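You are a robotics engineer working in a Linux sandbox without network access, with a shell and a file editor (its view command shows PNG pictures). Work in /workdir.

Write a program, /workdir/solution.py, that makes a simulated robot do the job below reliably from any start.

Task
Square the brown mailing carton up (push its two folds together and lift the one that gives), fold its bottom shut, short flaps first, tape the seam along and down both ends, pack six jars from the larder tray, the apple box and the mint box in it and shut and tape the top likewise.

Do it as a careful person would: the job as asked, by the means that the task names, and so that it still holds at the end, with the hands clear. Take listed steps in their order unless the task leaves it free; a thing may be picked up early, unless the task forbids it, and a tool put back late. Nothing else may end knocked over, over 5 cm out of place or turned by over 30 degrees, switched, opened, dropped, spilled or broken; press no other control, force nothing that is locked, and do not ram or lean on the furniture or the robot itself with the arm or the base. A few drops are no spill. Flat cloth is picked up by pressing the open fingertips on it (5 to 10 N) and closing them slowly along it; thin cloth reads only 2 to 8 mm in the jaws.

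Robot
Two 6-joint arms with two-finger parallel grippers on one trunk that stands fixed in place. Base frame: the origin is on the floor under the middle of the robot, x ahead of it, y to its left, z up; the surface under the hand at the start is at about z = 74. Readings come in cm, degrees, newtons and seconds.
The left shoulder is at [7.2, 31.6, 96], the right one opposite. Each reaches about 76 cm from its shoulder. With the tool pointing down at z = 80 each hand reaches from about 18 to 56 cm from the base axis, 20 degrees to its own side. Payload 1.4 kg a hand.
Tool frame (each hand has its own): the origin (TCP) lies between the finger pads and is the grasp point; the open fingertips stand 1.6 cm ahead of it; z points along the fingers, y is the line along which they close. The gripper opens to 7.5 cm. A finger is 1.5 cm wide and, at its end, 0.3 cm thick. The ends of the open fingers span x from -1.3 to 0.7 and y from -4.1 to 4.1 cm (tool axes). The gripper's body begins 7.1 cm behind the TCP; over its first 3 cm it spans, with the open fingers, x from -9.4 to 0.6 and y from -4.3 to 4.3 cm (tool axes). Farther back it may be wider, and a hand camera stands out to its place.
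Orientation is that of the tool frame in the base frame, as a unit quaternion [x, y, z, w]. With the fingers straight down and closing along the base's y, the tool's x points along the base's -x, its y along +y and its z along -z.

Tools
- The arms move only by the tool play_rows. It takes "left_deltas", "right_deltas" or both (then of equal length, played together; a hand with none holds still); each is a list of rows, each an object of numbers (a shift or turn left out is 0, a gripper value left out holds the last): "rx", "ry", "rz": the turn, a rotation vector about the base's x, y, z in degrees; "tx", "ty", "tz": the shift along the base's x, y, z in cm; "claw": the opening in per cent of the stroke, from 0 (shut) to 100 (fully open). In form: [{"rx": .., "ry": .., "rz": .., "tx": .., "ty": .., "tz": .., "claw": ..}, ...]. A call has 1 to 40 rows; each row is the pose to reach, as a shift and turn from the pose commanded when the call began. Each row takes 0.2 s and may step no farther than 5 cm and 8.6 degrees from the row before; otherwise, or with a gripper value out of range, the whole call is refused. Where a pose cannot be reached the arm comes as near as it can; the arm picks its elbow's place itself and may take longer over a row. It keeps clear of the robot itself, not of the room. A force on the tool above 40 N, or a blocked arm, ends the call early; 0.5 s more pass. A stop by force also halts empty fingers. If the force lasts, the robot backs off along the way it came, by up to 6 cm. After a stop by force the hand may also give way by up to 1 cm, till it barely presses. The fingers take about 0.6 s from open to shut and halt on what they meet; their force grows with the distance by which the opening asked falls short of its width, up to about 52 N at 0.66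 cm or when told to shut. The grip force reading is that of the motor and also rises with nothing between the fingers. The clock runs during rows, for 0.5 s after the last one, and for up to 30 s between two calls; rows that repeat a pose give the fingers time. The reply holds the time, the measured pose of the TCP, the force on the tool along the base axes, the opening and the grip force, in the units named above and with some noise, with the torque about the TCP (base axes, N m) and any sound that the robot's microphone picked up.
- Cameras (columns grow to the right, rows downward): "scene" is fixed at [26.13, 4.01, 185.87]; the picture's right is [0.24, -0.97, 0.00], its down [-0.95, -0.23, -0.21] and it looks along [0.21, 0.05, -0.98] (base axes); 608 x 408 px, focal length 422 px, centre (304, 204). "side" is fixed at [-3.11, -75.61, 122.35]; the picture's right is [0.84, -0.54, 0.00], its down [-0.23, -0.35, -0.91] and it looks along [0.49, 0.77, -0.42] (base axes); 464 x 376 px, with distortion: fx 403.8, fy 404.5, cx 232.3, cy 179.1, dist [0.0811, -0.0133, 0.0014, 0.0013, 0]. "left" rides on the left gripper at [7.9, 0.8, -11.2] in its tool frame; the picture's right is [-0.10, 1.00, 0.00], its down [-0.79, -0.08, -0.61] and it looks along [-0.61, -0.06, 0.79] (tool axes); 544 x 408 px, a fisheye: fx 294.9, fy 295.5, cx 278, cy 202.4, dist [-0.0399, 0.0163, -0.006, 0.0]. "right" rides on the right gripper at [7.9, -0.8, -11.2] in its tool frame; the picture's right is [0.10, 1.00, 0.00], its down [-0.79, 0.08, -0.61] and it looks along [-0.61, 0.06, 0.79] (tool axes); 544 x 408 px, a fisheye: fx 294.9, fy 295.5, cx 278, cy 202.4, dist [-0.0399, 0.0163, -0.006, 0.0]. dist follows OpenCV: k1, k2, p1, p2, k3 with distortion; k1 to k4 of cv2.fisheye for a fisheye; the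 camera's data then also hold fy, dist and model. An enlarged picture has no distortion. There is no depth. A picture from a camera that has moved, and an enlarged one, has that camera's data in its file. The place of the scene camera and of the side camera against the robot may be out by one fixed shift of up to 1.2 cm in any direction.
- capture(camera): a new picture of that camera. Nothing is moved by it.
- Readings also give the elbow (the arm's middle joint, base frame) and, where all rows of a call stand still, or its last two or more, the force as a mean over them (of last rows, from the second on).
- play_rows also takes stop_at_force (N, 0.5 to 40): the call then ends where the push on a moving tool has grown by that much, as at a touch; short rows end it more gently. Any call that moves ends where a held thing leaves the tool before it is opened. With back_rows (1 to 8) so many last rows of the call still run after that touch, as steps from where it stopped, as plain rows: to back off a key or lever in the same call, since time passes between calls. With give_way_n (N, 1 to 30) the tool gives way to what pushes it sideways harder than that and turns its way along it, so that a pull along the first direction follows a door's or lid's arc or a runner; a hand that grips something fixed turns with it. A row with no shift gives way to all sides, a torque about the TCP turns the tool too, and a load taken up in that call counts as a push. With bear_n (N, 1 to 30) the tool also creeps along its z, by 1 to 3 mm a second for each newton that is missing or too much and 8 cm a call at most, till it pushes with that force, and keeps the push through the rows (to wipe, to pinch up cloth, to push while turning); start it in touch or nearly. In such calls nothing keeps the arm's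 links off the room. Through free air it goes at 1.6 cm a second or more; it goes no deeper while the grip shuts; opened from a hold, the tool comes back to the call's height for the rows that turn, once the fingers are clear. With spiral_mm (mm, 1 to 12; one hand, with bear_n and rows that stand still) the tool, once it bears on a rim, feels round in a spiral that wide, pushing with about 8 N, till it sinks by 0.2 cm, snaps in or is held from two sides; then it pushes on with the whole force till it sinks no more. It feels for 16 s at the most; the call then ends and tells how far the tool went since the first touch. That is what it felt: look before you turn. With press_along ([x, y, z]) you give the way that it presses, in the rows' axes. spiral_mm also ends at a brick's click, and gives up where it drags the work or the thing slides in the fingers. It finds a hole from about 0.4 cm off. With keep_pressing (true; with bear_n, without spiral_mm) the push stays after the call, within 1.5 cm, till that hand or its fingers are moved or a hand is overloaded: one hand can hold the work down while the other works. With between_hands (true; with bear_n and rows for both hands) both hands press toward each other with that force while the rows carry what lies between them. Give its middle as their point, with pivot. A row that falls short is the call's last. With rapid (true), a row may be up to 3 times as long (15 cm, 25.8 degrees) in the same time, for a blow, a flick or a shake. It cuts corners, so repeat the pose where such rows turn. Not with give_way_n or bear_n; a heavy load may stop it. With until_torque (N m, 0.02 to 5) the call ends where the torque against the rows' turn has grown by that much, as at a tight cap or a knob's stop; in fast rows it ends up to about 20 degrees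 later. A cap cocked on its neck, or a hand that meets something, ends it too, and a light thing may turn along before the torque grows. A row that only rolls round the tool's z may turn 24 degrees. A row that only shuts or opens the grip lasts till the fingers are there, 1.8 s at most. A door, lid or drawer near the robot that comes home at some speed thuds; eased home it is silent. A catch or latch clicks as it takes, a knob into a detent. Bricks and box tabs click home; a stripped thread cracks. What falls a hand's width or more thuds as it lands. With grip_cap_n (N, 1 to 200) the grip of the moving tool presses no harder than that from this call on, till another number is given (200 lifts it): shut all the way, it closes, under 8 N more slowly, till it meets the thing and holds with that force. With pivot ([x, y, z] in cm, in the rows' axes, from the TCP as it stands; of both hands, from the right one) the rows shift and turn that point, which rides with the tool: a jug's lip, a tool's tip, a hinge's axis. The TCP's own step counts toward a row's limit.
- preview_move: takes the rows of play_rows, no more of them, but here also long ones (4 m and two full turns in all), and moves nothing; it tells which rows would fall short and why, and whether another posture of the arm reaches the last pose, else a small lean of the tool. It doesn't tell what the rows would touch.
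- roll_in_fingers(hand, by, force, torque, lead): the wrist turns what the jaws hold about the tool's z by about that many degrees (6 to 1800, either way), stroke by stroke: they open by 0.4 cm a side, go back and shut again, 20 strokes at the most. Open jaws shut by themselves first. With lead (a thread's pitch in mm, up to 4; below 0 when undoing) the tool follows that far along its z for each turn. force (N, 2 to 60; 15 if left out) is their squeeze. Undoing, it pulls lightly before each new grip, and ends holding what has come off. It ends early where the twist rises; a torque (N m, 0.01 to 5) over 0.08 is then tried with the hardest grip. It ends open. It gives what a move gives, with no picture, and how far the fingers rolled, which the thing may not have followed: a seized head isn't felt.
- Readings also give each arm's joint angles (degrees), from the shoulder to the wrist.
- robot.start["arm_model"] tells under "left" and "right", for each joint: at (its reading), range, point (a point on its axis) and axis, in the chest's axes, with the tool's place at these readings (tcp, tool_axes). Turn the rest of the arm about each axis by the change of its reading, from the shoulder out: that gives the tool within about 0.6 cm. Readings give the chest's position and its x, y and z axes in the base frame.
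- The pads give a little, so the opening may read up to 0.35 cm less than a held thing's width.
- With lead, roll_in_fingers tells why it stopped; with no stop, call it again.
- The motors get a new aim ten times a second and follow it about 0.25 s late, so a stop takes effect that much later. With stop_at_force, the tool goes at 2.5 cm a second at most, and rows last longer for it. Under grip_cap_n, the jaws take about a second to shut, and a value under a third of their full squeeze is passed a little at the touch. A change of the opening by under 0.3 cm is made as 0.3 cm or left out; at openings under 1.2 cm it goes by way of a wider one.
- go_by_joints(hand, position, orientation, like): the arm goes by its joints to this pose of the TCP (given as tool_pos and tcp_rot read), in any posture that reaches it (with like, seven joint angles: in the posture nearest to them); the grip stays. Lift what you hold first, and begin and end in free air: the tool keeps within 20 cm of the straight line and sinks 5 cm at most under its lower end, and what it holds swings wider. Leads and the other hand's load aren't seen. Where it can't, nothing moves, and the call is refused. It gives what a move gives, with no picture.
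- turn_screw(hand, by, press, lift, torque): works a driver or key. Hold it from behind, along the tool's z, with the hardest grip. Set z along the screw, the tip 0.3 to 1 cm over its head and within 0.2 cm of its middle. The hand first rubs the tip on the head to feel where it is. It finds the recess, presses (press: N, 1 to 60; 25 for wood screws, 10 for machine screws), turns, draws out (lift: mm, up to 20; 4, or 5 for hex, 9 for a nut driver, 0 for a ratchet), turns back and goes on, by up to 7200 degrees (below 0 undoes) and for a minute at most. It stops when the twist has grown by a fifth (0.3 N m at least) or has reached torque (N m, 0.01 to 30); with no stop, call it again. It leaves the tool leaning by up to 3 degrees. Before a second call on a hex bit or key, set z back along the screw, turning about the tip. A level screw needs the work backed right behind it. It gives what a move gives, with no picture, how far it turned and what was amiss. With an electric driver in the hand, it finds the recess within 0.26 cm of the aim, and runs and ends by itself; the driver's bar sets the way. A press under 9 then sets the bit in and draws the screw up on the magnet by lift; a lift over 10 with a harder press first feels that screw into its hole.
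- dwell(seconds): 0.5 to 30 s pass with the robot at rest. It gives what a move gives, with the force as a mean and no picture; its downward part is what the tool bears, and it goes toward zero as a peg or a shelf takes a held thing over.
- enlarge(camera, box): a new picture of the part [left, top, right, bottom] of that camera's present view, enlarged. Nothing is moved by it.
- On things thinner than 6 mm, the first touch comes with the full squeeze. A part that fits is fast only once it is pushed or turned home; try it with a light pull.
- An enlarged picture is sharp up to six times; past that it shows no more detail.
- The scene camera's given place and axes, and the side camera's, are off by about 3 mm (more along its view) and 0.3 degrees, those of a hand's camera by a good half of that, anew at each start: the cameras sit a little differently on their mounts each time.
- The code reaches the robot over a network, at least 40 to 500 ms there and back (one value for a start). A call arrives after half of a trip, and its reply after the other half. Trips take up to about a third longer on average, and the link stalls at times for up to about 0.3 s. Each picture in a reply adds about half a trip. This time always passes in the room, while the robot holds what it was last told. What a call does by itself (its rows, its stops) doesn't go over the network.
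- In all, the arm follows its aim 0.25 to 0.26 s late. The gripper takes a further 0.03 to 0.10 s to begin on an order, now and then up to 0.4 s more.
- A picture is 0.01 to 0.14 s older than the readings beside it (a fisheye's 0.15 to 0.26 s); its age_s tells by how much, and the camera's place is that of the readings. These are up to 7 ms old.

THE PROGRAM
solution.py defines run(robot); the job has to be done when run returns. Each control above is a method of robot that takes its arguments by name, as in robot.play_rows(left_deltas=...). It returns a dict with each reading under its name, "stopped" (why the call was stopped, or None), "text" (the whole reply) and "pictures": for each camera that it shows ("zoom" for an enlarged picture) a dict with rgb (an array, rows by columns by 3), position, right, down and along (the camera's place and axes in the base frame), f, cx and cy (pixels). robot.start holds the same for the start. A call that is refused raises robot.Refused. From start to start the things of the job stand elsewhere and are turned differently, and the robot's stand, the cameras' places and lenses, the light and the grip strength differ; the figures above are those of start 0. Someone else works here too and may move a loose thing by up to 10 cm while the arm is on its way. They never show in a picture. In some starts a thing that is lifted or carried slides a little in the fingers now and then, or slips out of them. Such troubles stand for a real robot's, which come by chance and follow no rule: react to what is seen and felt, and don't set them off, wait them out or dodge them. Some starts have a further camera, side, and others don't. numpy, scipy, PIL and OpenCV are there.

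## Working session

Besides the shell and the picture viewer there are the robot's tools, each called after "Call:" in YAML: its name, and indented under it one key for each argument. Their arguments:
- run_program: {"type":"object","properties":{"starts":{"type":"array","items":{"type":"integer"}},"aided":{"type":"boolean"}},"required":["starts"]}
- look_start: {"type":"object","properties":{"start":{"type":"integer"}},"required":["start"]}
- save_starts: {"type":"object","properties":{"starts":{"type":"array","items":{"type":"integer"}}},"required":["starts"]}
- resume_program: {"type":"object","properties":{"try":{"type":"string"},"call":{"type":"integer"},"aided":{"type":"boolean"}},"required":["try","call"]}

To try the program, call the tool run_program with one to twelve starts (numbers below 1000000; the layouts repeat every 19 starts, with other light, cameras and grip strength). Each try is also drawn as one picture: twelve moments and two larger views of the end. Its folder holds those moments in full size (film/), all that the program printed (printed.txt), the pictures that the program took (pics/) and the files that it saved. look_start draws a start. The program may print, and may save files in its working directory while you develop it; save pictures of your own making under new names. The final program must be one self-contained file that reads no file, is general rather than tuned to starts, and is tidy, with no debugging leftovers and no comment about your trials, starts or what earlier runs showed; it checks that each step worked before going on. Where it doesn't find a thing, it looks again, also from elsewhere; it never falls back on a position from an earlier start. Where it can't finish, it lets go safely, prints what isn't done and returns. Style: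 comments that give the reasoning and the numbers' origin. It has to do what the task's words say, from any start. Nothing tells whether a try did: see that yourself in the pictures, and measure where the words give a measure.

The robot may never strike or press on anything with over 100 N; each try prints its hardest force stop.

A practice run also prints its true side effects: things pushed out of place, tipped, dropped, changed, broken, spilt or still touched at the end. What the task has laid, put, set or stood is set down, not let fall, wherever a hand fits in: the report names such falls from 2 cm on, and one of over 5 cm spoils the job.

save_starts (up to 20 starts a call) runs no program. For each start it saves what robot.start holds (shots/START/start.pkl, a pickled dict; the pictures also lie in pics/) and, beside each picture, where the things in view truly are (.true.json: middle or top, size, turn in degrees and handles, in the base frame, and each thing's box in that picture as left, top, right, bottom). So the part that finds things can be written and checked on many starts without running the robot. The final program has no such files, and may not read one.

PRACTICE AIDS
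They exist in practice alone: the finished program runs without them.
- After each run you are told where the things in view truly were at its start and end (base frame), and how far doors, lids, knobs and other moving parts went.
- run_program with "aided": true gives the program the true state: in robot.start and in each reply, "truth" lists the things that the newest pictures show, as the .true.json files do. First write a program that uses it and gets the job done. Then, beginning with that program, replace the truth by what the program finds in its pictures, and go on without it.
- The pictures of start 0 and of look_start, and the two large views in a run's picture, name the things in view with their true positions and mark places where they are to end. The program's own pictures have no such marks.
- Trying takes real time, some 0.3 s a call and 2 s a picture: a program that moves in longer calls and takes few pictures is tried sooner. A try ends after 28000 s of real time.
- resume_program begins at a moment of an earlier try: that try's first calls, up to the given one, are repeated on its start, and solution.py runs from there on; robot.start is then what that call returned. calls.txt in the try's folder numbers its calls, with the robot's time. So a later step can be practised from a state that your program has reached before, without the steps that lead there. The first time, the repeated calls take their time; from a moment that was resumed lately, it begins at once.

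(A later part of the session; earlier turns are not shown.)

```bash
cd /workdir && cat src/i_job.py
```

```text
# ------------------------------------------------------------------- the job

class Job(Bench):
    def __init__(self, robot):
        Bench.__init__(self, robot)
        self.packed = {}      # each packed thing's pose in the carton's frame
        self.parking = None
        # Should the present step be broken off: other ways in which the carton may then be, and the flap that was in work.
        self.maybe, self.in_work = [], []

    # ---- planning

    def plan(self):
        """Chooses where the carton is squared, taped and packed, and where the gun waits meanwhile."""
        gun = self.things["tape gun"]
        gone = ("carton", "bench", gun.name)
        squaring, bottom, laying, top = squaring_work(), sealing_work(ON_FLAPS), laying_work(), sealing_work(ON_BOTTOM)

        def sealing_place(work, height, near):
            def margins(frame):
                if height == ON_BOTTOM:     # the packed carton has to leave the gun's own place free
                    yield gun.distance(placed(frame, work.shapes[0]))
                yield from self.margins(work.at(frame), gone)
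                yield self.corner_hold(frame, height, gone)[1]
            return best(places(np.arange(34, 49), np.arange(-14, 9), range(110, 139, 4), near), margins)

        self.standing, a = sealing_place(bottom, ON_FLAPS, place(42, -7, 126))
        self.upright, b = sealing_place(top, ON_BOTTOM, place(40, -2, 122))

        def lane_margins(flat):
            yield from self.margins(squaring.at(flat), gone)
            yield self.slant_for(tube(flat, 90), self.standing, gone)[1]

        def spot_margins(spot):
            yield from self.margins(laying.at(spot), gone)
            yield self.slant_for(laid_down(spot), self.upright, gone)[1]

        self.lane, c = best(places(np.arange(40, 53, 1.5), np.arange(-24, 9, 1.5), range(-15, 16, 5), self.flat), lane_margins)
        self.spot, d = best(places(np.arange(38, 53, 2), np.arange(-14, 5, 2), range(100, 126, 5), place(42, -6, 115)), spot_margins)
        works = [squaring.at(self.lane), bottom.at(self.standing), laying.at(self.spot), top.at(self.upright)]
        balls = np.vstack([b for w in works for b in w.shapes[:2] + [arm_and_hand(*hold) for hold in w.holds]])
        taken = Balls(balls[balls[:, 2] - balls[:, 3] < TABLE + 9])
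        grip, _ = self.handiest("right", gun, gun.grips())

        def parking_margins(pose):
            yield self.support(pose(np.array([HUB, ROLLER, (-1, 0, 0)]))) - 1
            for g in (TAPE_GRIP, grip):
                yield from self.reach("right", gun, g, pose)
            yield from self.margins(Work([], [gun.shape(pose)], []), ("bench", gun.name))
            yield taken.distance(gun.shape(pose))

        self.parking, e = best(places(np.arange(16, 55, 2), np.arange(-66, -10, 2), range(-180, 180, 10),
                                      place(35, -46, 60, TABLE + GUN_Z)), parking_margins)
        self.note("margins", a, b, c, d, e)
        if min(a, b, c, d, e) < -0.5:
            raise Failed("there is no room on the bench to work in")

    def slant_for(self, carton, goal, ignore=("carton", "bench")):
        """The slant at which the left hand can best raise the carton, and its margin."""
        return best(SLANTS, lambda s: self.margins(raising_work(carton, goal, s), ignore))

    def corner_hold(self, frame, height, ignore=("carton", "bench")):
        """The left hand's hold that keeps farthest from the gun on its way round the near end, and its margin."""
        guns = [frame @ gun_at(height, *s) for s in ((8, 1.2, 25), *ROUND_CORNER, (12.55, -5, 50), (12.55, -5, 36))]
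        swept = Balls(np.vstack([b for g in guns for b in (
            placed(g, Gun.balls), placed(g @ TAPE_GRIP, hand_shape(2.2)), arm_shape("right", g @ TAPE_GRIP))]))

        def margins(hold):
            yield swept.distance(arm_shape("left", hold)) - 1.8     # the handle's end sways by that much
            yield swept.distance(placed(hold, hand_shape(0.0))) - 0.5
            yield from self.margins(Work([("left", hold, 0)], [], []), ignore)

        return best([frame @ hold for hold in corner_holds(height)], margins)

    # ---- keeping track of the carton

    def see_carton(self, others=(), flaps=(), skews=()):
        """Fits the carton, or one of the other ways in which it may be, to a new picture; tells how far it has moved."""
        rig, before = self.rig, self.carton

        def look(guesses, half, reach, turn, share=0.05):
            view = rig.close_up(guesses[0].middle, half)
            edges = EdgeMap(view, silhouette(view, np.vstack([arm.shape(arm.at) for arm in rig.arms.values()]), 0.5))
            fits = [fit_carton(edges, guess, reach, turn, flaps, skews) for guess in guesses]
            # A lying carton's outline finds up to 6 cm more of edge on a standing one than that does itself.
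            fit = max(fits, key=lambda f: f.score + 6 * (f is fits[0]))
            self.note("fit", view, fit)
            # Where it is expected, little has to show: seen from straight above, an open carton is hardly more than its rim.
            least = np.interp(min(change(fit.carton.pose, guess.pose) for guess in [before, *others]), [1, 4], [0.01, share])
            return fit.carton if fit.share > least else None

        if any(arm.push.any() for arm in rig.arms.values()):
            found = look([before], 24, 4, 12.5) or before      # with a hand pressing on it, it cannot have gone far
        else:
            found = look([before, *others], 24, 12, 25) or look([before, *others], 40, 24, 90, 0.09)
            if found is not None and np.linalg.norm(found.middle - before.middle) > 5:
                found = look([found], 24, 4, 12.5, 0.035)
        if found is None:
            raise Failed("cannot make out the carton")
        self.things["carton"] = found
        for name, pose in self.packed.items():
            self.things[name].pose = self.carton.pose @ pose
        return change(before.pose, found.pose)

    def hover(self, claw, **poses):
        """Brings the hands to poses in the carton's frame, following the carton if it is moved meanwhile."""
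        for _ in range(4):
            for side, pose in poses.items():
                self.rig.travel(side, self.carton.pose @ pose, claw[side] if isinstance(claw, dict) else claw)
            if self.see_carton() < 2:
                return
        raise Failed("the carton does not keep still")

    def slide(self, goal, holds, slack=1.0):
        """Drags the carton to where the goal is, under shut fingertips whose holds on its top are given in its frame."""
        rig, up = self.rig, self.carton.pose.R[2]

        def off():
            return max(np.linalg.norm(self.carton.middle - goal.middle) / 1.3, self.carton.pose.gap(goal.pose)[1] / 3.5) / slack

        for arm in rig.arms.values():
            arm.contact = TIP
        for _ in range(4):
            if off() < 1:
                return
            self.hover(0, **{s: hold.shifted(3 * up) for s, hold in holds.items()})
            before = self.carton
            rig.move(**{s: before.pose @ hold.shifted(0.8 * up) for s, hold in holds.items()}, step=1)
            rise = rig.feel({s: before.pose @ hold for s, hold in holds.items()})
            start, end = ({s: c.pose @ hold.shifted(rise.get(s, -0.5) * up) for s, hold in holds.items()} for c in (before, goal))
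            # Pressed with 3 N, the carton and the joints' friction take some 4 N a hand to move.
            pull = {s: 4 * unit(end[s].p - start[s].p) * min(1, start[s].gap(end[s])[0] / 2) - 3 * EZ for s in SIDES}
            rig.move(**start, push=-3 * EZ, rows=2)
            rig.move(**end, push=pull, step=1.2, turn=3)
            rig.move(**end, push=-3 * EZ)
            rig.move(**{s: p.shifted(4 * EZ) for s, p in end.items()}, push=0)
            self.things["carton"] = goal
            self.see_carton([before])
        if off() > 2.3:
            raise Failed("the carton cannot be slid to its place")

    # ---- squaring

    @property
    def flat(self):
        """The frame of the carton as it lies flat, or lay before its walls were raised."""
        return self.carton.pose @ tube(Pose(), 90 + self.carton.skew).pose.inv()

    def on_flat(self, **poses):
        """From the flat carton's frame to that of the carton."""
        return {side: self.carton.pose.inv() @ self.flat @ pose for side, pose in poses.items()}

    def raise_walls(self):
        """Pushes the folds together and lifts the right one, whose short wall lies underneath and so can swing up.
        Tells by how much the right hand felt the bench to be higher than thought."""
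        rig, left, right, begin = self.rig, self.rig.left, self.rig.right, 90 + self.carton.skew
        rise = dict(left=0, right=0)

        def hands(angle, apart=0.0, up=0.0):
            return dict(left=self.flat @ left_stop(apart, rise["left"] + up), right=self.flat @ right_lift(angle, apart, rise["right"] + up))

        def press(angle, force, **how):
            poses = hands(angle)
            way = unit(poses["left"](LEFT_STOP) - poses["right"](RIGHT_LIFT))
            rig.move(**poses, push=dict(left=-force * way, right=force * way), rows=3, **how)
            return np.linalg.norm(left.at(LEFT_STOP) - right.at(RIGHT_LIFT))

        for force in (13, 18, 24):
            if begin < 12:
                self.slide(tube(self.lane, begin), self.on_flat(left=drag("left"), right=drag("right")))
            left.contact, right.contact = LEFT_STOP, RIGHT_LIFT
            self.hover(dict(left=0, right=100), **self.on_flat(left=left_stop(1.2, 3.5), right=right_lift(begin, 1.2, 3.5)))
            rig.move(**hands(begin, 1.2, 0.6), step=1.5)
            if begin >= 12:
                break
            touch = hands(FLAT, 1.2)
            rise.update(rig.feel(dict(left=touch["left"], right=touch["right"].shifted(-0.75 * EZ))))
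            rig.move(**hands(FLAT, 1.2), push=0)
            rig.move(**hands(FLAT), step=0.4)
            span = press(FLAT, 6, step=0.5, hold=1)
            press(10, 6, step=0.5)
            press(10, force, step=0.5, hold=1)
            press(16, force - 2, step=0.8)
            # At 28 degrees the folds are 1.1 cm nearer to each other; a carton that only tilts keeps its length.
            shrunk = span - press(28, force - 5, step=0.8)
            self.note("shrunk", rise, span, shrunk)
            if shrunk > 0.6:
                break
            press(FLAT, 3, step=0.8)
            rig.move(**hands(FLAT, 1.2), push=0)
            rig.move(**hands(FLAT, 1.2, 3.5))
            rise.update(left=0, right=0)
            self.see_carton()
        else:
            raise Failed("the carton's folds do not give")
        for angle, force in ((max(begin, 38), 6), (max(begin, 50), 4), (max(begin, 70), 3), (90, 2)):
            press(angle, force, step=0.8)
        self.things["carton"] = tube(self.flat, 90)
        self.see_carton()
        return rise["right"]

    def square(self):
        for _ in range(3):
            if self.carton.skew > -15:
                return
            self.set_creases()
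        if self.carton.skew <= -15:
            raise Failed("the carton does not stay square")

    def set_creases(self):
        rig = self.rig
        self.maybe = [tube(self.lane, angle) for angle in (FLAT, 45, 90)]
        rise = self.raise_walls()

        # The creases spring back by some 43 degrees, so the walls are folded that far past square and held a while.
        def astride(angle, **how):
            return self.flat @ right_straddle(angle, **how).shifted(rise * EZ)

        axes = self.flat.R
        rig.move(right=[astride(90, lean=29, drop=1.0), astride(92)], step=0.8, turn=4)
        rig.move(right=astride(92), push=axes @ vec(0, 2, -7), rows=3)
        rig.move(left=rig.left.aim.shifted(axes @ vec(0, 3, 3)), push=0)
        rig.travel("left", READY["left"])
        rig.move(right=[astride(a) for a in np.arange(96, 133, 4)], push=axes @ vec(0, 1, -6), step=1)
        rig.call("dwell", seconds=8)
        rig.move(right=[astride(115)] + [astride(a).shifted(axes @ vec(0, -1, 1)) for a in (100, 85)], push=0, step=0.8)
        rig.move(right=rig.right.aim.shifted(axes @ vec(-3, -4, 4)))
        rig.travel("right", READY["right"])
        self.see_carton(self.maybe[:2], skews=LYING_SKEWS)

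    def stand(self, goal):
        """Takes the lying carton by the upper one of the flaps that face the robot and stands it up, these flaps on top.
        A standing one is moved by the same flap."""
        rig, arm, height = self.rig, self.rig.left, self.carton.height

        def there():
            return not self.carton.lying and change(self.carton.pose, goal) < 5

        if there():
            return
        self.square()
        arm.contact = TIP
        slant, _ = self.slant_for(self.carton, goal)
        hold = flap_hold(height, slant, 18 * self.carton.lying)
        self.hover(100, left=hold.shifted(-5 * hold.R[:, 2]))
        before, grip = self.carton, self.carton.pose @ hold
        path = raising(before, goal, slant)
        self.maybe = [before, before.changed(goal), before.changed(tip_at(
            vec(*goal.p[:2], TABLE + HALF_WIDE + CARD / 2), goal.R @ rot(EX, -90), vec(0, 0, height - DEEP / 2)))]
        rig.move(left=grip, step=1.5)
        rig.move(left=grip, claw=0, hold=4, grip_cap_n=20)
        if not 0.1 < arm.gap < 1:
            raise Failed("cannot get hold of the carton's flap")
        arm.carry(jaws=arm.gap)
        rig.move(left=path, step=1.5, turn=5)
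        end = goal @ flap_hold(height, slant, 0)
        rig.move(left=end, step=0.5, turn=3)
        arm.carry()
        self.things["carton"] = before.changed(goal)
        rig.move(left=end, claw=50, hold=2, grip_cap_n=200)
        rig.move(left=end.shifted(-5 * end.R[:, 2]))
        rig.travel("left", READY["left"])
        self.see_carton(self.maybe[::2], skews=range(-8, 9, 2) if height == ON_FLAPS else ())
        if not there():
            raise Failed("the carton does not stand where it should")

    # ---- folding

    def spread_long(self):
        """A long flap that leans in by 3 degrees bars the short ones; bent outward by 20, it springs back to upright."""
        poses = spreading(self.carton.height)
        self.hover(0, right=poses[0].shifted(4 * EZ))
        self.rig.move(right=[self.carton.pose @ p for p in poses + [poses[0].shifted(4 * EZ)]], step=2)

    def fold_short(self, flap):
        """Folds a short flap past level, after which it rests at about 60 degrees."""
        rig, arm, height, out = self.rig, self.rig.right, self.carton.height, FACING[flap]
        for attempt in range(4):
            begin = max(self.carton.angles[flap], 0)
            if begin > 40:
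                return
            if attempt:
                self.spread_long()
            arm.contact, self.in_work = vec(-2, 0, 0), [flap]
            back = [short_fold(flap, height, begin).shifted(2.5 * EZ)]
            self.hover(0, right=back[0])
< truncated lines 289-324 >
...=-4 * EZ, rows=3, hold=1)
        arm.contact = vec(0.5, outer, 0.5)
        rig.play(dict(left=self.fork_rows(flap, np.linspace(0, 52, 12))))
        self.carton.angles[flap] = 52
        self.see_carton(flaps=[flap])
        if self.carton.angles[flap] < 25:
            raise Failed("a long flap does not fold")

    def fold_first(self):
        """A long flap jams on a short one that is not level, so the right hand bars both till the first lies over them."""
        rig, height = self.rig, self.carton.height
        rig.right.contact = vec(-5, 0, -1.55)
        rig.move(right=self.carton.pose @ bar(height, 5.5), claw=0)
        rig.move(right=self.carton.pose @ bar(height, -0.5), push=-5 * EZ, step=0.8)
        self.carton.angles[:2] = 95, 95
        self.start_long(FIRST)
        rises = (-0.5, -0.5, 0.5, 3, 5.5, 6, 6, 6, 6, 6, 6)
        rig.play(dict(left=self.fork_rows(FIRST, (52, 55, 57, 58, 62, 68, 75, 82, 90)),
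                      right=[(self.carton.pose @ bar(height, r), 0, -5 * EZ * (r < 0)) for r in rises]))

    def fold(self):
        """Shuts the four flaps, the short ones first, and leaves the left hand holding the long ones down."""
        rig, left, right, height = self.rig, self.rig.left, self.rig.right, self.carton.height
        if min(self.carton.angles[FIRST:]) > 36:
            return self.press_long()
        above_pin = Pose((-3, 0, height + 8), down(-90, 24))
        if self.carton.angles[FIRST] > 36:
            self.start_long(FIRST)
            rig.play(dict(left=self.fork_rows(FIRST, np.linspace(52, 90, 9))))
            rig.travel("right", self.carton.pose @ above_pin, 0)
        else:
            if height == ON_BOTTOM:     # the hands have brushed the flaps while packing
                self.spread_long()
            self.fold_short(FAR)
            self.fold_short(NEAR)
            self.hover(0, right=bar(height, 5.5))
            self.fold_first()
            rig.move(right=self.carton.pose @ above_pin)
        self.carton.angles[:3] = 90, 90, 90
        self.see_carton()

        # Pinning that flap with 14 N also holds the carton against the push on the second.
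        right.contact = TIP_EDGE
        rig.move(right=self.carton.pose @ pin(height).shifted(1.5 * EZ), step=2)
        rig.move(right=self.carton.pose @ pin(height), push=-14 * EZ, step=0.5)
        self.check_level(right, "first")
        rig.move(left=left.aim.shifted(self.carton.pose.R @ vec(1, 0, 2.5)), push=0, step=1)
        rig.move(left=left.aim.shifted(self.carton.pose.R @ vec(9, 0, 4)))
        self.start_long(SECOND)
        rig.play(dict(left=self.fork_rows(SECOND, np.linspace(52, 90, 9))))
        left.contact = TIP_EDGE
        rig.move(left=left.aim, push=-20 * EZ, rows=3)
        rig.move(right=self.carton.pose @ pin(height).shifted(4 * EZ), push=0, step=1.2)
        self.carton.angles[SECOND] = 90
        right.contact = TIP
        self.check_level(left, "second")

    def check_level(self, arm, which):
        """A hand that presses a flap shut has to end on the lid; one that stays behind has a fingertip caught in the seam."""
        miss = arm.at(arm.contact) - arm.aim(arm.contact)
        self.note("level", which, miss[2], miss @ self.carton.pose.R[:, 1])
        if miss[2] > 1.5 or arm is self.rig.left and abs(miss @ self.carton.pose.R[:, 1]) > 1.5:
            raise Failed("the %s long flap does not shut" % which)

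    def press_long(self):
        """Both long flaps, which rest about half shut, are pressed level by the left hand's two fingertips."""
        rig, height = self.rig, self.carton.height
        pose, gap = fork(SECOND, height, 90, 1.5)
        rig.left.contact = TIP_EDGE
        self.hover(claw_for(gap), left=pose.shifted(7.5 * EZ))
        rig.move(left=self.carton.pose @ pose, push=-7 * EZ, step=0.8)
        rig.move(left=rig.left.aim, push=-20 * EZ, rows=3)
        self.carton.angles = [90] * 4
        self.check_level(rig.left, "second")

    # ---- taping

    def fetch_gun(self, gun):
        """Brings the gun to the carton's far end, hanging as it should."""
        for _ in range(3):
            if self.take("right", gun, [TAPE_GRIP]) is None:
                raise Failed("the tape gun is out of reach")
            self.hover(0, right=gun_at(self.carton.height, *gun_start(self.carton.height)) @ TAPE_GRIP)
            if gun_sits_right(self.rig.look("right"), self.rig.right.at @ TAPE_GRIP.inv()):
                return
            self.put("right", self.parking)
        raise Failed("the tape gun keeps sliding in the fingers")

    def lay_strip(self):
        """One strip, with the left hand on the shut flaps and the gun in the right."""
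        rig = self.rig
        strip = Strip(rig, self.carton)
        whole = strip.begin()
        if whole:
            # The tape now holds the flaps; the left hand makes way and holds the carton by its corner.
            corner, _ = self.corner_hold(self.carton.pose, self.carton.height)
            rig.move(left=rig.left.aim.shifted(2.5 * EZ), push=0, step=1)
            rig.move(left=corner.shifted(2 * EZ), claw=0)
            rig.move(left=corner, step=0.7)
            rig.move(left=corner, push=-15 * EZ, rows=3)
            whole = strip.end()
        self.note("strip", whole, strip.harder)
        self.carton.taped = whole
        strip.let_up()
        rig.move(left=rig.left.aim.shifted(2.5 * EZ), push=0, step=1)
        rig.move(left=rig.left.aim.shifted(4 * EZ - 3 * rig.left.aim.R[:, 2]), step=1.5)
        rig.travel("left", READY["left"])
        strip.leave()
        rig.right.contact = rig.left.contact = TIP

    def tape(self):
        gun = self.things["tape gun"]
        if not self.carton.taped:
            if not self.rig.left.push.any():
                if self.handiest("right", gun, [TAPE_GRIP])[1] < 0.8:
                    self.bring(gun, self.parking)
                self.fold()
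            self.fetch_gun(gun)
            self.lay_strip()
            self.put("right", self.parking)
        self.bring(gun, self.parking)
        self.see_carton([self.carton.released()])
        if not self.carton.taped:
            raise Failed("the tape does not hold the flaps from end to end")

    # ---- turning over

    def lay_down(self):
        """A fingertip on each end wall, to one side of the carton's weight: lifted, it swings onto its side by itself."""
        rig = self.rig
        # Where it was taped, the right hand cannot get round its far end.
        self.slide(self.carton.changed(self.spot @ BEFORE_PINCH), {s: lid_drag(s) for s in SIDES}, 2.2)
        for side in SIDES:
            rig.arms[side].contact = PINCH_TIPS[side]
        self.hover(0, **{s: beside_pinch(s, Pose(PINCH)) for s in SIDES})
        self.maybe = [self.carton, laid_down(self.spot), Carton(self.spot @ Pose((0, -10, 0)), ON_BOTTOM)]

        def hands(*axes, apart=0.0):
            return {s: [pinch(s, axis, apart) for axis in axes] for s in SIDES}

        def squeeze(axis):
            return {s: -7 * hand_sign(s) * axis.R[:, 0] for s in SIDES}

        first = self.carton.pose @ Pose(PINCH)
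        rig.move(**hands(first, apart=1.5))
        rig.move(**hands(first), step=0.6)
        rig.move(**hands(first), push=squeeze(first), rows=4, hold=1)
        rig.move(**hands(first.shifted((PINCH_CLEAR - PINCH[2]) * EZ)), step=1)
        # If it hangs short of level, the flaps' edge lands first: the hands go forward as they sink, so that it need not slide.
        high, *sinking, last = (self.spot @ Pose((0, y, z)) for y, z in ((3, PINCH_CLEAR), (3, 15.5), (-1, 12.8), (0, PINCH_LYING - 0.2)))
        rig.move(**hands(high), push=squeeze(high), step=1.2, turn=3, hold=3)
        rig.move(**hands(*sinking, last), step=0.8)
        rig.move(**hands(last, apart=0.3), push=0, rows=3)
        rig.move(**hands(last, apart=2))
        rig.move(**{s: beside_pinch(s, last) for s in SIDES})
        self.things["carton"] = laid_down(self.spot)
        for side in SIDES:
            rig.arms[side].contact = TIP
            rig.travel(side, READY[side])
        self.see_carton(self.maybe[::2])

    def turn_over(self):
        if self.carton.height == ON_FLAPS:
            self.lay_down()
        if self.carton.height == ON_FLAPS:
            raise Failed("the carton does not turn over")
        self.stand(self.upright)

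    # ---- packing

    def pack(self, side, names, slot):
        """Packs one of the named things: one that has been begun with, else the nearest that is handy."""
        rig, arm = self.rig, self.rig.arms[side]
        choice = sorted((self.things[n] for n in names if n not in self.packed), key=lambda t: (t.home is None, t.centre[0]))
        thing, tall = choice[0], choice[0].tall
        grips = [top_grip(yaw, slot.lean) for yaw in (sorted(range(-180, 180, 15), key=abs) if isinstance(thing, Jar) else (0, 180))]
        if thing.home is None:
            thing = next((t for t in choice if self.handiest(side, t, grips)[1] > 0.8), thing)
        self.make_way(side)
        grip = self.fetch(side, thing, grips)
        hold = slot_pose(slot, tall) @ top_grip(0, slot.lean)
        self.see_carton()
        # The way in: half way to the middle and 1.5 cm over the flaps' edges, tilted if the arm needs it; then over its place.
        over = self.carton.pose @ hold.shifted(vec(-slot.x / 2, -slot.y / 2, ON_BOTTOM + HINGE_TO_EDGE + 1.5 - FLOOR))
        entry = eased(side, over, over(0, 0, tall))
        rig.travel(side, entry)
        # Should it land on a rim, it is tried a little to the middle, to the empty end, and to either side.
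        for shift in ((0, 0), -0.6 * unit((slot.x, slot.y)), (-0.7, 0), (-0.3, 0.7), (-0.3, -0.7), (0.6, 0)):
            frame = self.carton.pose
            way_down = frame @ hold.shifted(vec(slot.dx + shift[0], slot.dy + shift[1], 0))
            above = way_down.shifted(7.8 * EZ)
            above = eased(side, above, above(0, 0, tall), 3)
            rig.move(**{side: above}, step=2, turn=5, hold=1)
            if arm.adrift:
                arm.catch_up()
            if self.lower(side, way_down):
                break
            self.note("blocked", frame.inv()(arm.at.p) - hold.p)
            rig.move(**{side: arm.aim.shifted(1.5 * EZ)})
            self.see_carton()
        else:
            raise Failed("the %s does not go into the carton" % thing.name)
        hold = frame @ hold
        rig.move(**{side: Pose((*hold.p[:2], arm.aim.p[2]), hold.R)}, step=0.7)
        self.let_go(side, hold @ grip.inv(), 0.5)
        rig.move(**{side: [above, entry]}, step=2.5)
        # It was felt to go down to the floor. Glare or a flap may hide it now, so it is amiss only if it is seen lying.
        view = rig.look(side)
        found = self.search(thing, view, thing.centre, 5) or self.search(thing, view, thing.centre, 7, True)
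        self.note("packed", thing.name, found and frame.inv()(found.p) - frame.inv()(thing.pose.p))
        thing.pose = found or thing.pose
        if thing.rest is not thing.rests[0]:
            raise Failed("the %s has fallen over in the carton" % thing.name)
        self.packed[thing.name] = frame.inv() @ thing.pose

    def close_top(self):
        for name in self.packed:
            del self.things[name]
        self.packed = {}
        self.fold()

    def return_gun(self):
        gun = self.things["tape gun"]
        self.bring(gun, gun.home)
        self.clear_view(READY)
        self.refind(gun)
        if change(gun.pose, gun.home) > 3.5:
            raise Failed("the tape gun is not back in its place")

    # ---- the whole

    def steps(self):
        jars = ["jar %d" % k for k in range(1, 7)]
        return [("look the bench over", self.survey), ("find room to work in", self.plan),
                ("move the tape gun aside", lambda: self.bring(self.things["tape gun"], self.parking)),
                ("square the carton up", self.square), ("stand it bottom up", lambda: self.stand(self.standing)),
                ("fold the bottom shut", self.fold), ("tape the bottom", self.tape), ("turn the carton over", self.turn_over),
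                *[("pack jar %d" % (k + 1), functools.partial(self.pack, "left", jars, SLOTS[k])) for k in range(6)],
                *[("pack the " + name, functools.partial(self.pack, "right", [name], slot)) for name, slot in zip(BOXES, SLOTS[6:])],
                ("fold the top shut", self.close_top), ("tape the top", self.tape), ("put the tape gun back", self.return_gun)]

    def recover(self):
        """Takes both hands clear and looks how things stand."""
        for side in reversed(SIDES):
            self.withdraw(side)
        if self.parking is None:
            return
        others = self.maybe
        if not self.carton.taped and max(self.carton.angles) > 60:
            # The flaps have sprung back, unless the beginning of a strip holds them.
            others, self.things["carton"] = [self.carton] * (min(self.carton.angles) == 90), self.carton.released()
        unsquared = self.carton.lying and self.carton.height == ON_FLAPS
        self.see_carton(others, self.in_work, LYING_SKEWS if unsquared else ())
        gun = self.things["tape gun"]
        if gun.fallen:
            self.refind(gun)
            for box in self.loose(Box):     # it may have hit them as it fell
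                box.fallen = True
        for thing in self.loose():
            # What cannot be found now may lie hidden by the gun; it is looked for again when it is needed.
            with contextlib.suppress(Failed):
                if thing.fallen:
                    self.refind(thing)
        self.right_gun(gun)

    def persist(self, step, tries=5):
        """Does a step. Each one starts from how things stand, so after a mishap it is simply begun again."""
        for attempt in range(tries):
            try:
                if attempt:
                    self.recover()
                step()
                self.maybe, self.in_work = [], []
                return
            except Failed as mishap:
                self.note("MISHAP", mishap)
                if attempt == tries - 1:
                    raise

    def give_up(self):
        """Lets go of everything, and puts the gun back if that can still be done."""
        with contextlib.suppress(Failed):
            self.persist(self.recover, 1)
        gun = self.things.get("tape gun")
        if gun and gun.home:
            with contextlib.suppress(Failed):
                self.persist(self.return_gun, 2)
        for side in SIDES:
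            with contextlib.suppress(Failed):
                self.withdraw(side)


def run(robot):
    job = Job(robot)
    steps = job.steps()
    for k, (name, step) in enumerate(steps):
        try:
            job.persist(step)
        except Failed as reason:
            job.give_up()
            print("Not done: %s (%s)." % (", ".join(name for name, _ in steps[k:]), reason))
            return
    print("Done: the carton is packed and taped.")
```

```bash
cd /workdir && sed -n 283,330p src/i_job.py; grep -n "def fork" -B8 -A42 src/e_world.py; grep -n "def pin" -A10 src/e_world.py; cat runs/082*/printed.txt 2>/dev/null | tail -20; ls runs | tail -8
```

```text
                return
            if attempt:
                self.spread_long()
            arm.contact, self.in_work = vec(-2, 0, 0), [flap]
            back = [short_fold(flap, height, begin).shifted(2.5 * EZ)]
            self.hover(0, right=back[0])
            frame = self.carton.pose
            rig.move(right=frame @ short_fold(flap, height, begin).shifted(0.6 * EZ))
            rows = [(frame @ short_fold(flap, height, a), 0,
                     -frame.R @ (np.interp(a, [0, 30, 90], [1.5, 3.2, 4]) * EZ + np.interp(a, [0, 30, 90], [0.5, 0.9, 0]) * out))
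                    for a in np.linspace(begin, 105, 19)]
            rig.play(dict(right=rows[:8]))
            self.note("short", flap, arm.at.p[2] - arm.aim.p[2])
            if arm.at.p[2] - arm.aim.p[2] < 1.5:      # a flap that has stayed upright holds the hand 2 cm too high by now
                rig.play(dict(right=rows[8:] + rows[-1:] * 8))
                back = [short_fold(flap, height, a) for a in (85, 65)] + [short_fold(flap, height, 60).shifted(4.5 * EZ)]
                self.carton.angles[flap] = 60
            rig.move(right=[frame @ p for p in back], push=0, step=1.5)
            self.see_carton(flaps=[flap])
        if self.carton.angles[flap] <= 40:
            raise Failed("a short flap does not fold")

    def fork_rows(self, flap, angles):
        """The left hand's rows for a long flap. The jaws only follow changes of 0.3 cm or more."""
        rows, gap = [], STROKE * self.rig.left.claw / 100
        for angle in angles:
            pose, wanted = fork(flap, self.carton.height, angle)
            rows.append((self.carton.pose @ pose, claw_for(gap), -np.interp(angle, [10, 25, 50, 65], [6, 5.1, 5.1, 6]) * EZ))
            gap = wanted if abs(wanted - gap) > 0.33 else gap
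        return rows + [(rows[-1][0], claw_for(gap), rows[-1][2])] * 2

    def start_long(self, flap):
        """Sets the left hand astride a long flap and folds it a little over half way."""
        rig, arm, height = self.rig, self.rig.left, self.carton.height
        self.in_work = [flap]
        wide, opening = fork(flap, height, 0, 4.5 - fork(flap, height, 0)[1])
        self.hover(claw_for(opening), left=wide.shifted(5.6 * EZ))
        rig.move(left=self.carton.pose @ wide.shifted(0.7 * EZ), step=1.2)
        pose, opening = fork(flap, height, 0)
        outer = np.sign(FACING[flap] @ pose.R[:, 1])
        arm.contact = vec(0.5, 1.5 * outer, 0)
        rig.move(left=self.carton.pose @ pose, claw=claw_for(opening), push=-4 * EZ, rows=3, hold=1)
        arm.contact = vec(0.5, outer, 0.5)
        rig.play(dict(left=self.fork_rows(flap, np.linspace(0, 52, 12))))
        self.carton.angles[flap] = 52
        self.see_carton(flaps=[flap])
        if self.carton.angles[flap] < 25:
            raise Failed("a long flap does not fold")
263-    return [tip_at(vec(0, y, height + 6), rot(EX, -30) @ down(0, -10)) for y in (0, 8.8, -9.5, 0)]
264-
265-
266-def bar(height, rise):
267-    """The right hand laid on its back: fingertips and heel, 11 cm apart, hold both short flaps down."""
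268-    return tip_at(vec(5.8, 2.8, height - 0.22 + rise), rot(EX, -2 * max(rise - 2, 0)) @ down(180, -35), vec(-0.5, 0, 1.6))
269-
270-
271:def fork(flap, height, angle, wider=0.0):
272-    """The left hand astride a long flap, and its opening. The outer pad bears on the edge, where it does not slip,
273-    and the inner fingertip keeps it there; then the hand stands up and opens, so that both tips end on the lid."""
274-    out = FACING[flap]
275-    axis = np.cross(out, EZ)
276-    if flap == FIRST:
277-        gap = np.interp(angle, [0, 10, 20, 30, 40, 52, 62, 72, 82, 90], [3.1, 2.25, 1.65, 1.2, 0.8, 0.8, 1.7, 2.6, 3.1, 3.3])
278-        roll = np.interp(angle, [52, 62, 72, 82, 90], [50, 44, 22, 8, 0])
279-    else:       # the inner tip has to cross the first flap's edge some 0.7 cm above it
280-        gap = np.interp(angle, [0, 20, 40, 52, 62, 72, 90], [3.6, 2.6, 2.0, 2.0, 3.4, 4.8, 4.8])
281-        roll = np.interp(angle, [52, 62, 72, 82, 90], [50, 36, 16, 5, 0])
282-    R = rot(axis, roll) @ down(180, 58)
283-    depth = np.interp(angle, [0, 40, 60, 80], [1.8, 1.6, 1.6, 1.9])
284-    point = on_flap(flap, height, angle, HINGE_TO_EDGE, FORK_X[flap] * EX) - depth * rot(axis, max(angle, roll)) @ EZ
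285-    return tip_at(point, R, vec(0.5, np.sign(out @ R[:, 1]) * (gap + wider) / 2, 1.6)), gap + wider
286-
287-
288-def pin(height):
289-    """The shut right fingers on the first long flap."""
290-    return tip_at(on_flap(FIRST, height, 90, 5.8, -2 * EX), down(-90, 18), TIP_EDGE)
291-
292-
293-def corner_holds(height):
294-    """The left fingers on the lid's near corner. The hand leans far out, so that the forearm passes beside the gun's handle;
295-    the fingers stay side by side, since the edge of one that lies flat on the lid digs into it."""
296-    return [tip_at(vec(9.3, -6.3, height + 0.25), rot(level(90 + toward), -lean) @ down(toward + roll), TIP_EDGE)
297-            for lean, toward, roll in ((55, 140, 30), (60, 140, 15), (64, 130, 15))]
298-
299-
300-# The roller's way round the near corner (x, height over the lid, the gun's pitch), clear of the corner itself.
301-ROUND_CORNER = ((10.3, 1.5, 38), (12.2, 1.5, 44), (13.1, 0.6, 48), (13.1, -1.3, 50))
302-
303-
304-def gun_at(height, x, z, pitch, y=0.0):
305-    """The gun in the carton's frame, by its roller's place over the lid; at no pitch it hangs straight down."""
306-    R = rot(EY, pitch) @ np.column_stack([-EZ, -EX, EY])
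307-    return tip_at(vec(x, y, height + 0.25 + z), R, ROLLER)
308-
309-
310-# Where the standing carton's end walls are pinched to lay it down: level with its weight, and 4 cm beside it.
311-PINCH = vec(0, 4, 10.8)
312-PINCH_TIPS = dict(left=vec(-0.5, 0, 1.6), right=vec(0.6, 0, 1.6))
313-PINCH_LYING = PINCH[1] + HALF_WIDE + CARD / 2       # its height when the carton lies
288:def pin(height):
289-    """The shut right fingers on the first long flap."""
290-    return tip_at(on_flap(FIRST, height, 90, 5.8, -2 * EX), down(-90, 18), TIP_EDGE)
291-
292-
293-def corner_holds(height):
294-    """The left fingers on the lid's near corner. The hand leans far out, so that the forearm passes beside the gun's handle;
295-    the fingers stay side by side, since the edge of one that lies flat on the lid digs into it."""
296-    return [tip_at(vec(9.3, -6.3, height + 0.25), rot(level(90 + toward), -lean) @ down(toward + roll), TIP_EDGE)
297-            for lean, toward, roll in ((55, 140, 30), (60, 140, 15), (64, 130, 15))]
298-
--
324:def pinch(side, axis, apart=0.0):
325-    """One corner of a shut hand's tips on an end wall, so that the carton can swing round the axis frame's x."""
326-    R = down(160, 60) @ rot(EZ, -90) if side == "left" else down(-40, 55) @ rot(EZ, 65)
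327-    return axis @ tip_at((HALF_LONG + CARD / 2 + apart) * hand_sign(side) * EX, R, PINCH_TIPS[side])
328-
329-
330-def beside_pinch(side, axis):
331-    pose = pinch(side, axis, 2)
332-    return pose.shifted(3 * EZ - 5 * pose.R[:, 2])
333-
334-
078_start0
079_start217
080_start214
081_start204
081_start208
081_start214
081_start217
082_start204
```

```bash
cd /workdir && cat src/b_robot.py
```

```text
# -------------------------------------------------------------------- motion

class ArmModel:
    """Where a tool truly is at given joint readings.

    Its 14 numbers: six joint offsets, the shift and the tilt of the arm's foot, and the shift of the camera on its mount.
    """
    USUAL = np.r_[0, 0.4, np.zeros(8), -0.9, np.zeros(3)]
    SPREAD = np.r_[0.4, 0.4, 0.5, 2.5, 2.0, 2.5, 1.5, 1.5, 0.4, 0.3, 0.3, 0.18, 0.18, 0.18]
    SOFT = vec(0.19, 0.19, 0.22, 5.4, 5.6, 6.0)         # degrees that a motor lags its aim for each N m
    GIVE = vec(0.04, 0.025, 0.07, 0.34, 0.51, 0.5)      # degrees that a joint yields behind its motor for each N m
    WEIGHTS = (11.8, 9.8, 6.9, 8.8)                     # N: upper arm, forearm, wrist, hand

    def __init__(self, side, numbers=None):
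        self.side = side
        self.numbers = self.USUAL.copy() if numbers is None else numbers
        foot, tilt = vec(6, 30 * hand_sign(side), 92), from_rotvec([*self.numbers[9:11], 0])
        self.foot = Pose(foot - tilt @ foot + self.numbers[6:9], tilt)
        self.mount = Pose(self.numbers[11:14])

    def torques(self, q, forces=()):
        """Joint torques (N m) of the arm's own weight, and of outside forces given as (point on the tool, force)."""
        shoulder, elbow, pitch, centre, tool = arm_frames(self.side, q)
        s = hand_sign(self.side)
        across = level(90 - s * q[0])
        origins = np.array([vec(6, 30 * s, 0), shoulder, elbow, pitch, centre, centre])
        axes = np.array([-s * EZ, across, across, across, s * np.cross(unit(centre - pitch), across), -s * tool.R[:, 2]])

        def of(point, force):
            return np.sum(np.cross(point - origins, force) * axes, 1) / 100

        middles = [(shoulder + elbow) / 2, (elbow + pitch) / 2, (pitch + centre) / 2, centre + 7 * tool.R[:, 2]]
        own = sum(of(p, -w * EZ) * (np.arange(6) <= k + 1) for k, (p, w) in enumerate(zip(middles, self.WEIGHTS)))
        return own, sum((of(tool(p), f) for p, f in forces), np.zeros(6))

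    def true_pose(self, q, read, lag=0.0):
        """The motors' lag behind their aim tells the outside torques, and so how far the joints yield to them."""
        bent = q + self.numbers[:6] + self.GIVE * (self.torques(q)[0] - lag / self.SOFT)
        return self.foot @ arm_frames(self.side, bent)[-1] @ arm_frames(self.side, q)[-1].inv() @ read

    def joints_for(self, pose, forces=()):
        """The motors' aim that brings the tool to a true pose against outside forces."""
        q = solve_arm(self.side, self.foot.inv() @ pose)[0]
        own, outside = self.torques(q, forces)
        return q - self.numbers[:6] - self.GIVE * (own + outside) - self.SOFT * outside


class Arm:
    """One arm: aim and at are true poses, told and read are the same in the motors' terms.

    It bears a load (point on the tool, weight) and pushes with a force at its contact point.
    """

    def __init__(self, side, reply):
        self.side, self.model, self.told = side, ArmModel(side), None
        self.contact, self.push, self.adrift = TIP, np.zeros(3), False
        self.carry()
        self.take(reply)
        self.aim, self.claw = self.at, 100.0

    def carry(self, balls=np.zeros((0, 4)), point=np.zeros(3), weight=0.0, jaws=0.0):
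        self.held, self.load, self.jaws = balls, (point, weight), jaws

    def lost_load(self):
        """Fingers that lose their load close further, or halt with no force."""
        return self.jaws > 0 and (self.gap < 0.8 * self.jaws - 0.1 or self.grip < 3)

    def shape(self, pose=None, claw=None):
        """The arm, the hand and what it holds as balls."""
        pose = pose or self.aim
        claw = 100 * self.gap / STROKE if self.jaws else self.claw if claw is None else claw
        return np.vstack([arm_and_hand(self.side, pose, claw), placed(pose, self.held)])

    def take(self, reply):
        s = self.side
        self.q = np.delete(np.array(reply[s + "_joint angles"], float), 2)
        self.read = Pose(reply[s + "_tool_pos"], Rotation.from_quat(reply[s + "_tcp_rot"]).as_matrix())
        self.told = self.told or self.read
        self.lag = solve_arm(s, self.told)[0] - solve_arm(s, self.read)[0]
        self.at = self.model.true_pose(self.q, self.read, self.lag)
        self.force = np.array(reply[s + "_ft_force"], float)
        self.gap = float(reply[s + "_finger_gap"])
        self.grip = float(reply[s + "_finger_force"])

    def catch_up(self):
        """A stop leaves the motors' aim unknown by some millimetres; in free air they lag it only by the load."""
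        self.lag = -self.model.SOFT * self.model.torques(self.q, [(self.load[0], -self.load[1] * EZ)])[1]
        self.told = arm_frames(self.side, solve_arm(self.side, self.read)[0] + self.lag)[-1]
        self.at, self.adrift = self.model.true_pose(self.q, self.read, self.lag), False

    def refit(self, model):
        """Takes up a new model; the arm stays where it is."""
        self.model = model
        self.aim = self.at = model.true_pose(self.q, self.read, self.lag)

    def joints_for(self, pose, push):
        return self.model.joints_for(pose, [(self.load[0], -self.load[1] * EZ), (self.contact, -push)])

    def command(self, pose, push):
        return arm_frames(self.side, np.clip(self.joints_for(pose, push), LIMITS[:, 0] + 0.5, LIMITS[:, 1] - 0.5))[-1]

    def room(self, pose, push=np.zeros(3)):
        """Degrees to the nearest joint limit at this true pose."""
        q = self.joints_for(pose, push)
        return min(solve_arm(self.side, self.model.foot.inv() @ pose)[1], np.min(q - LIMITS[:, 0]), np.min(LIMITS[:, 1] - q))


class Rig:
    """The robot, driven by true poses in the scene camera's frame."""

    def __init__(self, robot):
        self.robot = robot
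        self.arms = {s: Arm(s, robot.start) for s in SIDES}
        self.left, self.right = self.arms["left"], self.arms["right"]
        self.obstacles = {"bench": Block(Pose((50, 0, TABLE - 20)), (200, 300, 40)),
                          "stand": Block(Pose((0, 0, 80)), (32, 86, 8)),
                          "trunk": Block(Pose((-11, 0, 110)), (20, 32, 60))}    # as far as preview_move tells
        self.scene_drop, self.wood, self.heard = 0.0, {}, ""
        self.scene = View(robot.start["pictures"]["scene"])

    def call(self, name, **args):
        try:
            reply = getattr(self.robot, name)(**args)
        except self.robot.Refused as refusal:
            for arm in self.arms.values():
                arm.told, arm.aim, arm.adrift = arm.read, arm.at, True
            raise Failed("a call was refused: %s" % refusal)
        if "left_tool_pos" in reply:
            # A row that falls short ends the call just as a stop does.
            reply["stopped"] = reply["stopped"] or "".join(re.findall(r"out of reach.*", reply["text"]))
            for arm in self.arms.values():
                if reply["stopped"]:
                    arm.told, arm.adrift = None, True
                arm.take(reply)
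        self.heard += " ".join(re.findall(r"heard:(.*)", reply.get("text", "")))
        return reply

    def play(self, tracks, **options):
        """Plays equally long lists of (pose, claw, push), one a hand; tells whether they ended at a touch that was asked for.

        The rows go on after one that falls short, and after a flap that slid between the fingers was reported as lost.
        """
        sides = list(tracks)
        todo = list(zip(*tracks.values()))
        if any(self.arms[s].room(tracks[s][-1][0]) < -25 for s in sides):
            raise Failed("the work is out of reach")
        while todo:
            # Any stop takes the push off both hands, so the idle one is told its place again.
            for side, arm in self.arms.items():
                if side not in sides and arm.push.any() and arm.told is arm.read:
                    sides, todo = sides + [side], [e + ((arm.aim, arm.claw, arm.push),) for e in todo]
            last, rows = [self.arms[s].told for s in sides], []
            for i, entries in enumerate(todo):
                told = [self.arms[s].command(pose, push) for s, (pose, _, push) in zip(sides, entries)]
                # Pushes and loads lengthen the motors' steps: split those that pass a row's limits.
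                n = math.ceil(max(max(d / 4.9, a / 8.5, 0.01) for d, a in (p.gap(t) for p, t in zip(last, told))))
                if rows and len(rows) + n > 40:
                    break
                rows += [([p.toward(t, (k + 1) / n) for p, t in zip(last, told)], i) for k in range(n)]
                last = told
            args, done = dict(options), rows[-1][1]
            for k, side in enumerate(sides):
                arm = self.arms[side]
                deltas = [np.r_[t[k].p - arm.told.p, rotvec(t[k].R @ arm.told.R.T), todo[i][k][1]] for t, i in rows]
                args[side + "_deltas"] = [dict(zip(("tx", "ty", "tz", "rx", "ry", "rz", "claw"), map(float, d))) for d in deltas]
                arm.told, (arm.aim, arm.claw, arm.push) = last[k], todo[done][k]
            stopped = self.call("play_rows", **args)["stopped"]
            lost = [side for side, arm in self.arms.items() if arm.lost_load()]
            if re.search("left the tool|out of reach", stopped) and not lost:
                row = re.search(r"row (\d+)", stopped)
                done = rows[min(int(row.group(1)), len(rows)) - 1][1] if row else 0
                todo = todo[done + 1:] or (todo[-1:] if len(todo) > 1 else [])
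                if not todo and "out of reach" in stopped and any(change(self.arms[s].at, self.arms[s].aim) > 2.5 for s in sides):
                    for arm in self.arms.values():
                        arm.aim, arm.push = arm.at, np.zeros(3)
                    raise Failed("an arm cannot get to its work")
            elif stopped or lost:
                pressing = any(arm.push.any() for arm in self.arms.values())
                for arm in self.arms.values():
                    arm.aim, arm.push = arm.at, np.zeros(3)
                if lost:
                    self.arms[lost[0]].carry()
                    raise Failed("a thing slipped out of the %s hand" % lost[0])
                if pressing or "stop_at_force" not in options:
                    raise Failed("an arm ran into something")
                return True
            else:
                todo = todo[done + 1:]
        return False

    def move(self, left=None, right=None, claw=None, push=None, step=3.0, turn=7.0, rows=1, hold=0, **options):
        """Straight moves through a pose or a list of poses; two hands pass their n-th poses together.

        claw and push are one value or one for each side; a push grows over the first leg.
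        """
        goals = {s: g if isinstance(g, list) else [g] for s, g in zip(SIDES, (left, right)) if g is not None}
        legs = max(len(g) for g in goals.values())
        claws, pushes = ({s: v.get(s) if isinstance(v, dict) else v for s in goals} for v in (claw, push))
        tracks = {s: [] for s in goals}
        last = {s: self.arms[s].aim for s in goals}
        for k in range(legs):
            nxt = {s: g[min(k, len(g) - 1)] for s, g in goals.items()}
            gaps = [last[s].gap(nxt[s]) for s in goals]
            n = max(rows, math.ceil(max(max(d / step, a / turn) for d, a in gaps)))
            for s in goals:
                arm = self.arms[s]
                c = arm.claw if claws[s] is None else claws[s]
                f = arm.push if pushes[s] is None else pushes[s] * np.ones(3)
                tracks[s] += [(last[s].toward(nxt[s], t), c, f + (arm.push - f) * (1 - t) * (k == 0))
                              for t in np.arange(1, n + 1) / n]
            last = nxt
        for track in tracks.values():
            track += track[-1:] * hold
        return self.play(tracks, **options)

    def clearance(self, side, pose, claw=None):
        """How far an arm at this pose would be from the nearest thing, the other arm included."""
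        balls = self.arms[side].shape(pose, claw)
        other = Balls(self.arms["right" if side == "left" else "left"].shape())
        return min(own_room(side, pose), *(o.distance(balls) for o in [*self.obstacles.values(), other]))

    def travel(self, side, goal, claw=None, margin=2.5):
        """Brings a hand to a pose through free air, rising or drawing back at either end as far as is needed."""
        arm = self.arms[side]
        start, claw = arm.aim, arm.claw if claw is None else claw
        if start is goal and claw == arm.claw and not arm.adrift:
            return
        wide = max(claw, arm.claw)
        ends = [(p, self.clearance(side, p, wide)) for p in (start, goal)]

        def ways_out(p):
            raised = [eased(side, p.shifted(h * EZ)) for h in (4, 9, 15, 22)]
            return [p] + [r for r in raised + [p.shifted(-d * p.R[:, 2]) for d in (5, 10)] if solve_arm(side, r)[1] > 2]

        @functools.lru_cache(None)
        def spare(a, b):
            # Near its ends a path cannot keep more distance than the ends themselves do.
            return min(self.clearance(side, p, wide) + 0.2 - min(margin, *(c + 0.2 * p.gap(e)[0] for e, c in ends))
                       for p in glide(side, a, b))

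        high = eased(side, Pose((30, 38 * hand_sign(side), 104), down(0, 20)))
        routes = [[start, *[p for p in vias if p not in (None, start, goal)], goal]
                  for vias in itertools.product(ways_out(start), (None, high), ways_out(goal))]
        routes.sort(key=lambda r: sum(a.gap(b)[0] for a, b in zip(r, r[1:])))
        route = next((r for r in routes if all(spare(a, b) >= 0 for a, b in zip(r, r[1:]))), None)
        if route is None:
            route = max(routes, key=lambda r: min(spare(a, b) for a, b in zip(r, r[1:])))
            if min(spare(a, b) for a, b in zip(route, route[1:])) < 0.5 - margin:
                raise Failed("the %s arm has no free way" % side)
        path = [p for a, b in zip(route, route[1:]) for p in glide(side, a, b)]
        self.play({side: [(p, claw, np.zeros(3)) for p in path + path[-1:]]})
        if arm.adrift:
            arm.catch_up()

    def feel(self, poses, way=-EZ, most=1.5):
        """Feels for a surface that the hands should meet at these poses; tells how much sooner each one met it."""
        found = {}
        for depth in np.arange(0.2, most, 0.3):
            self.move(**{s: p.shifted(depth * way) for s, p in poses.items() if s not in found}, step=0.5)
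            for side, pose in poses.items():
                arm = self.arms[side]
                if side not in found and -arm.force @ way > 6:    # friction alone reads up to 4 N
                    found[side] = (pose(arm.contact) - arm.at(arm.contact)) @ way
            if len(found) == len(poses):
                break
        return found

    def _placed(self, camera, picture):
        view = View(picture)
        view.wood = self.wood.get(camera)
        if camera in SIDES:
            arm = self.arms[camera]
            view.pose = arm.at @ arm.model.mount @ arm.read.inv() @ view.pose
        elif camera == "scene":
            view.pose = view.pose.shifted(-self.scene_drop * EZ)
        return view

    def look(self, camera="scene"):
        return self._placed(camera, self.call("capture", camera=camera)["pictures"][camera])

    def zoom(self, camera, box):
        reply = self.call("enlarge", camera=camera, box=[int(round(b)) for b in box])
        return self._placed(camera, reply["pictures"]["zoom"])

    def close_up(self, point, half):
        """An enlarged scene picture that shows at least half cm round the point."""
        size = vec(*self.scene.rgb.shape[1::-1])
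        reach = half * self.scene.f[0] / ((point - self.scene.pose.p) @ self.scene.pose.R[:, 2])
        reach = size * min(reach / size[1], 0.5)
        middle = np.clip(self.scene.pixel(point), reach, size - reach)
        return self.zoom("scene", [*(middle - reach), *(middle + reach)])
```

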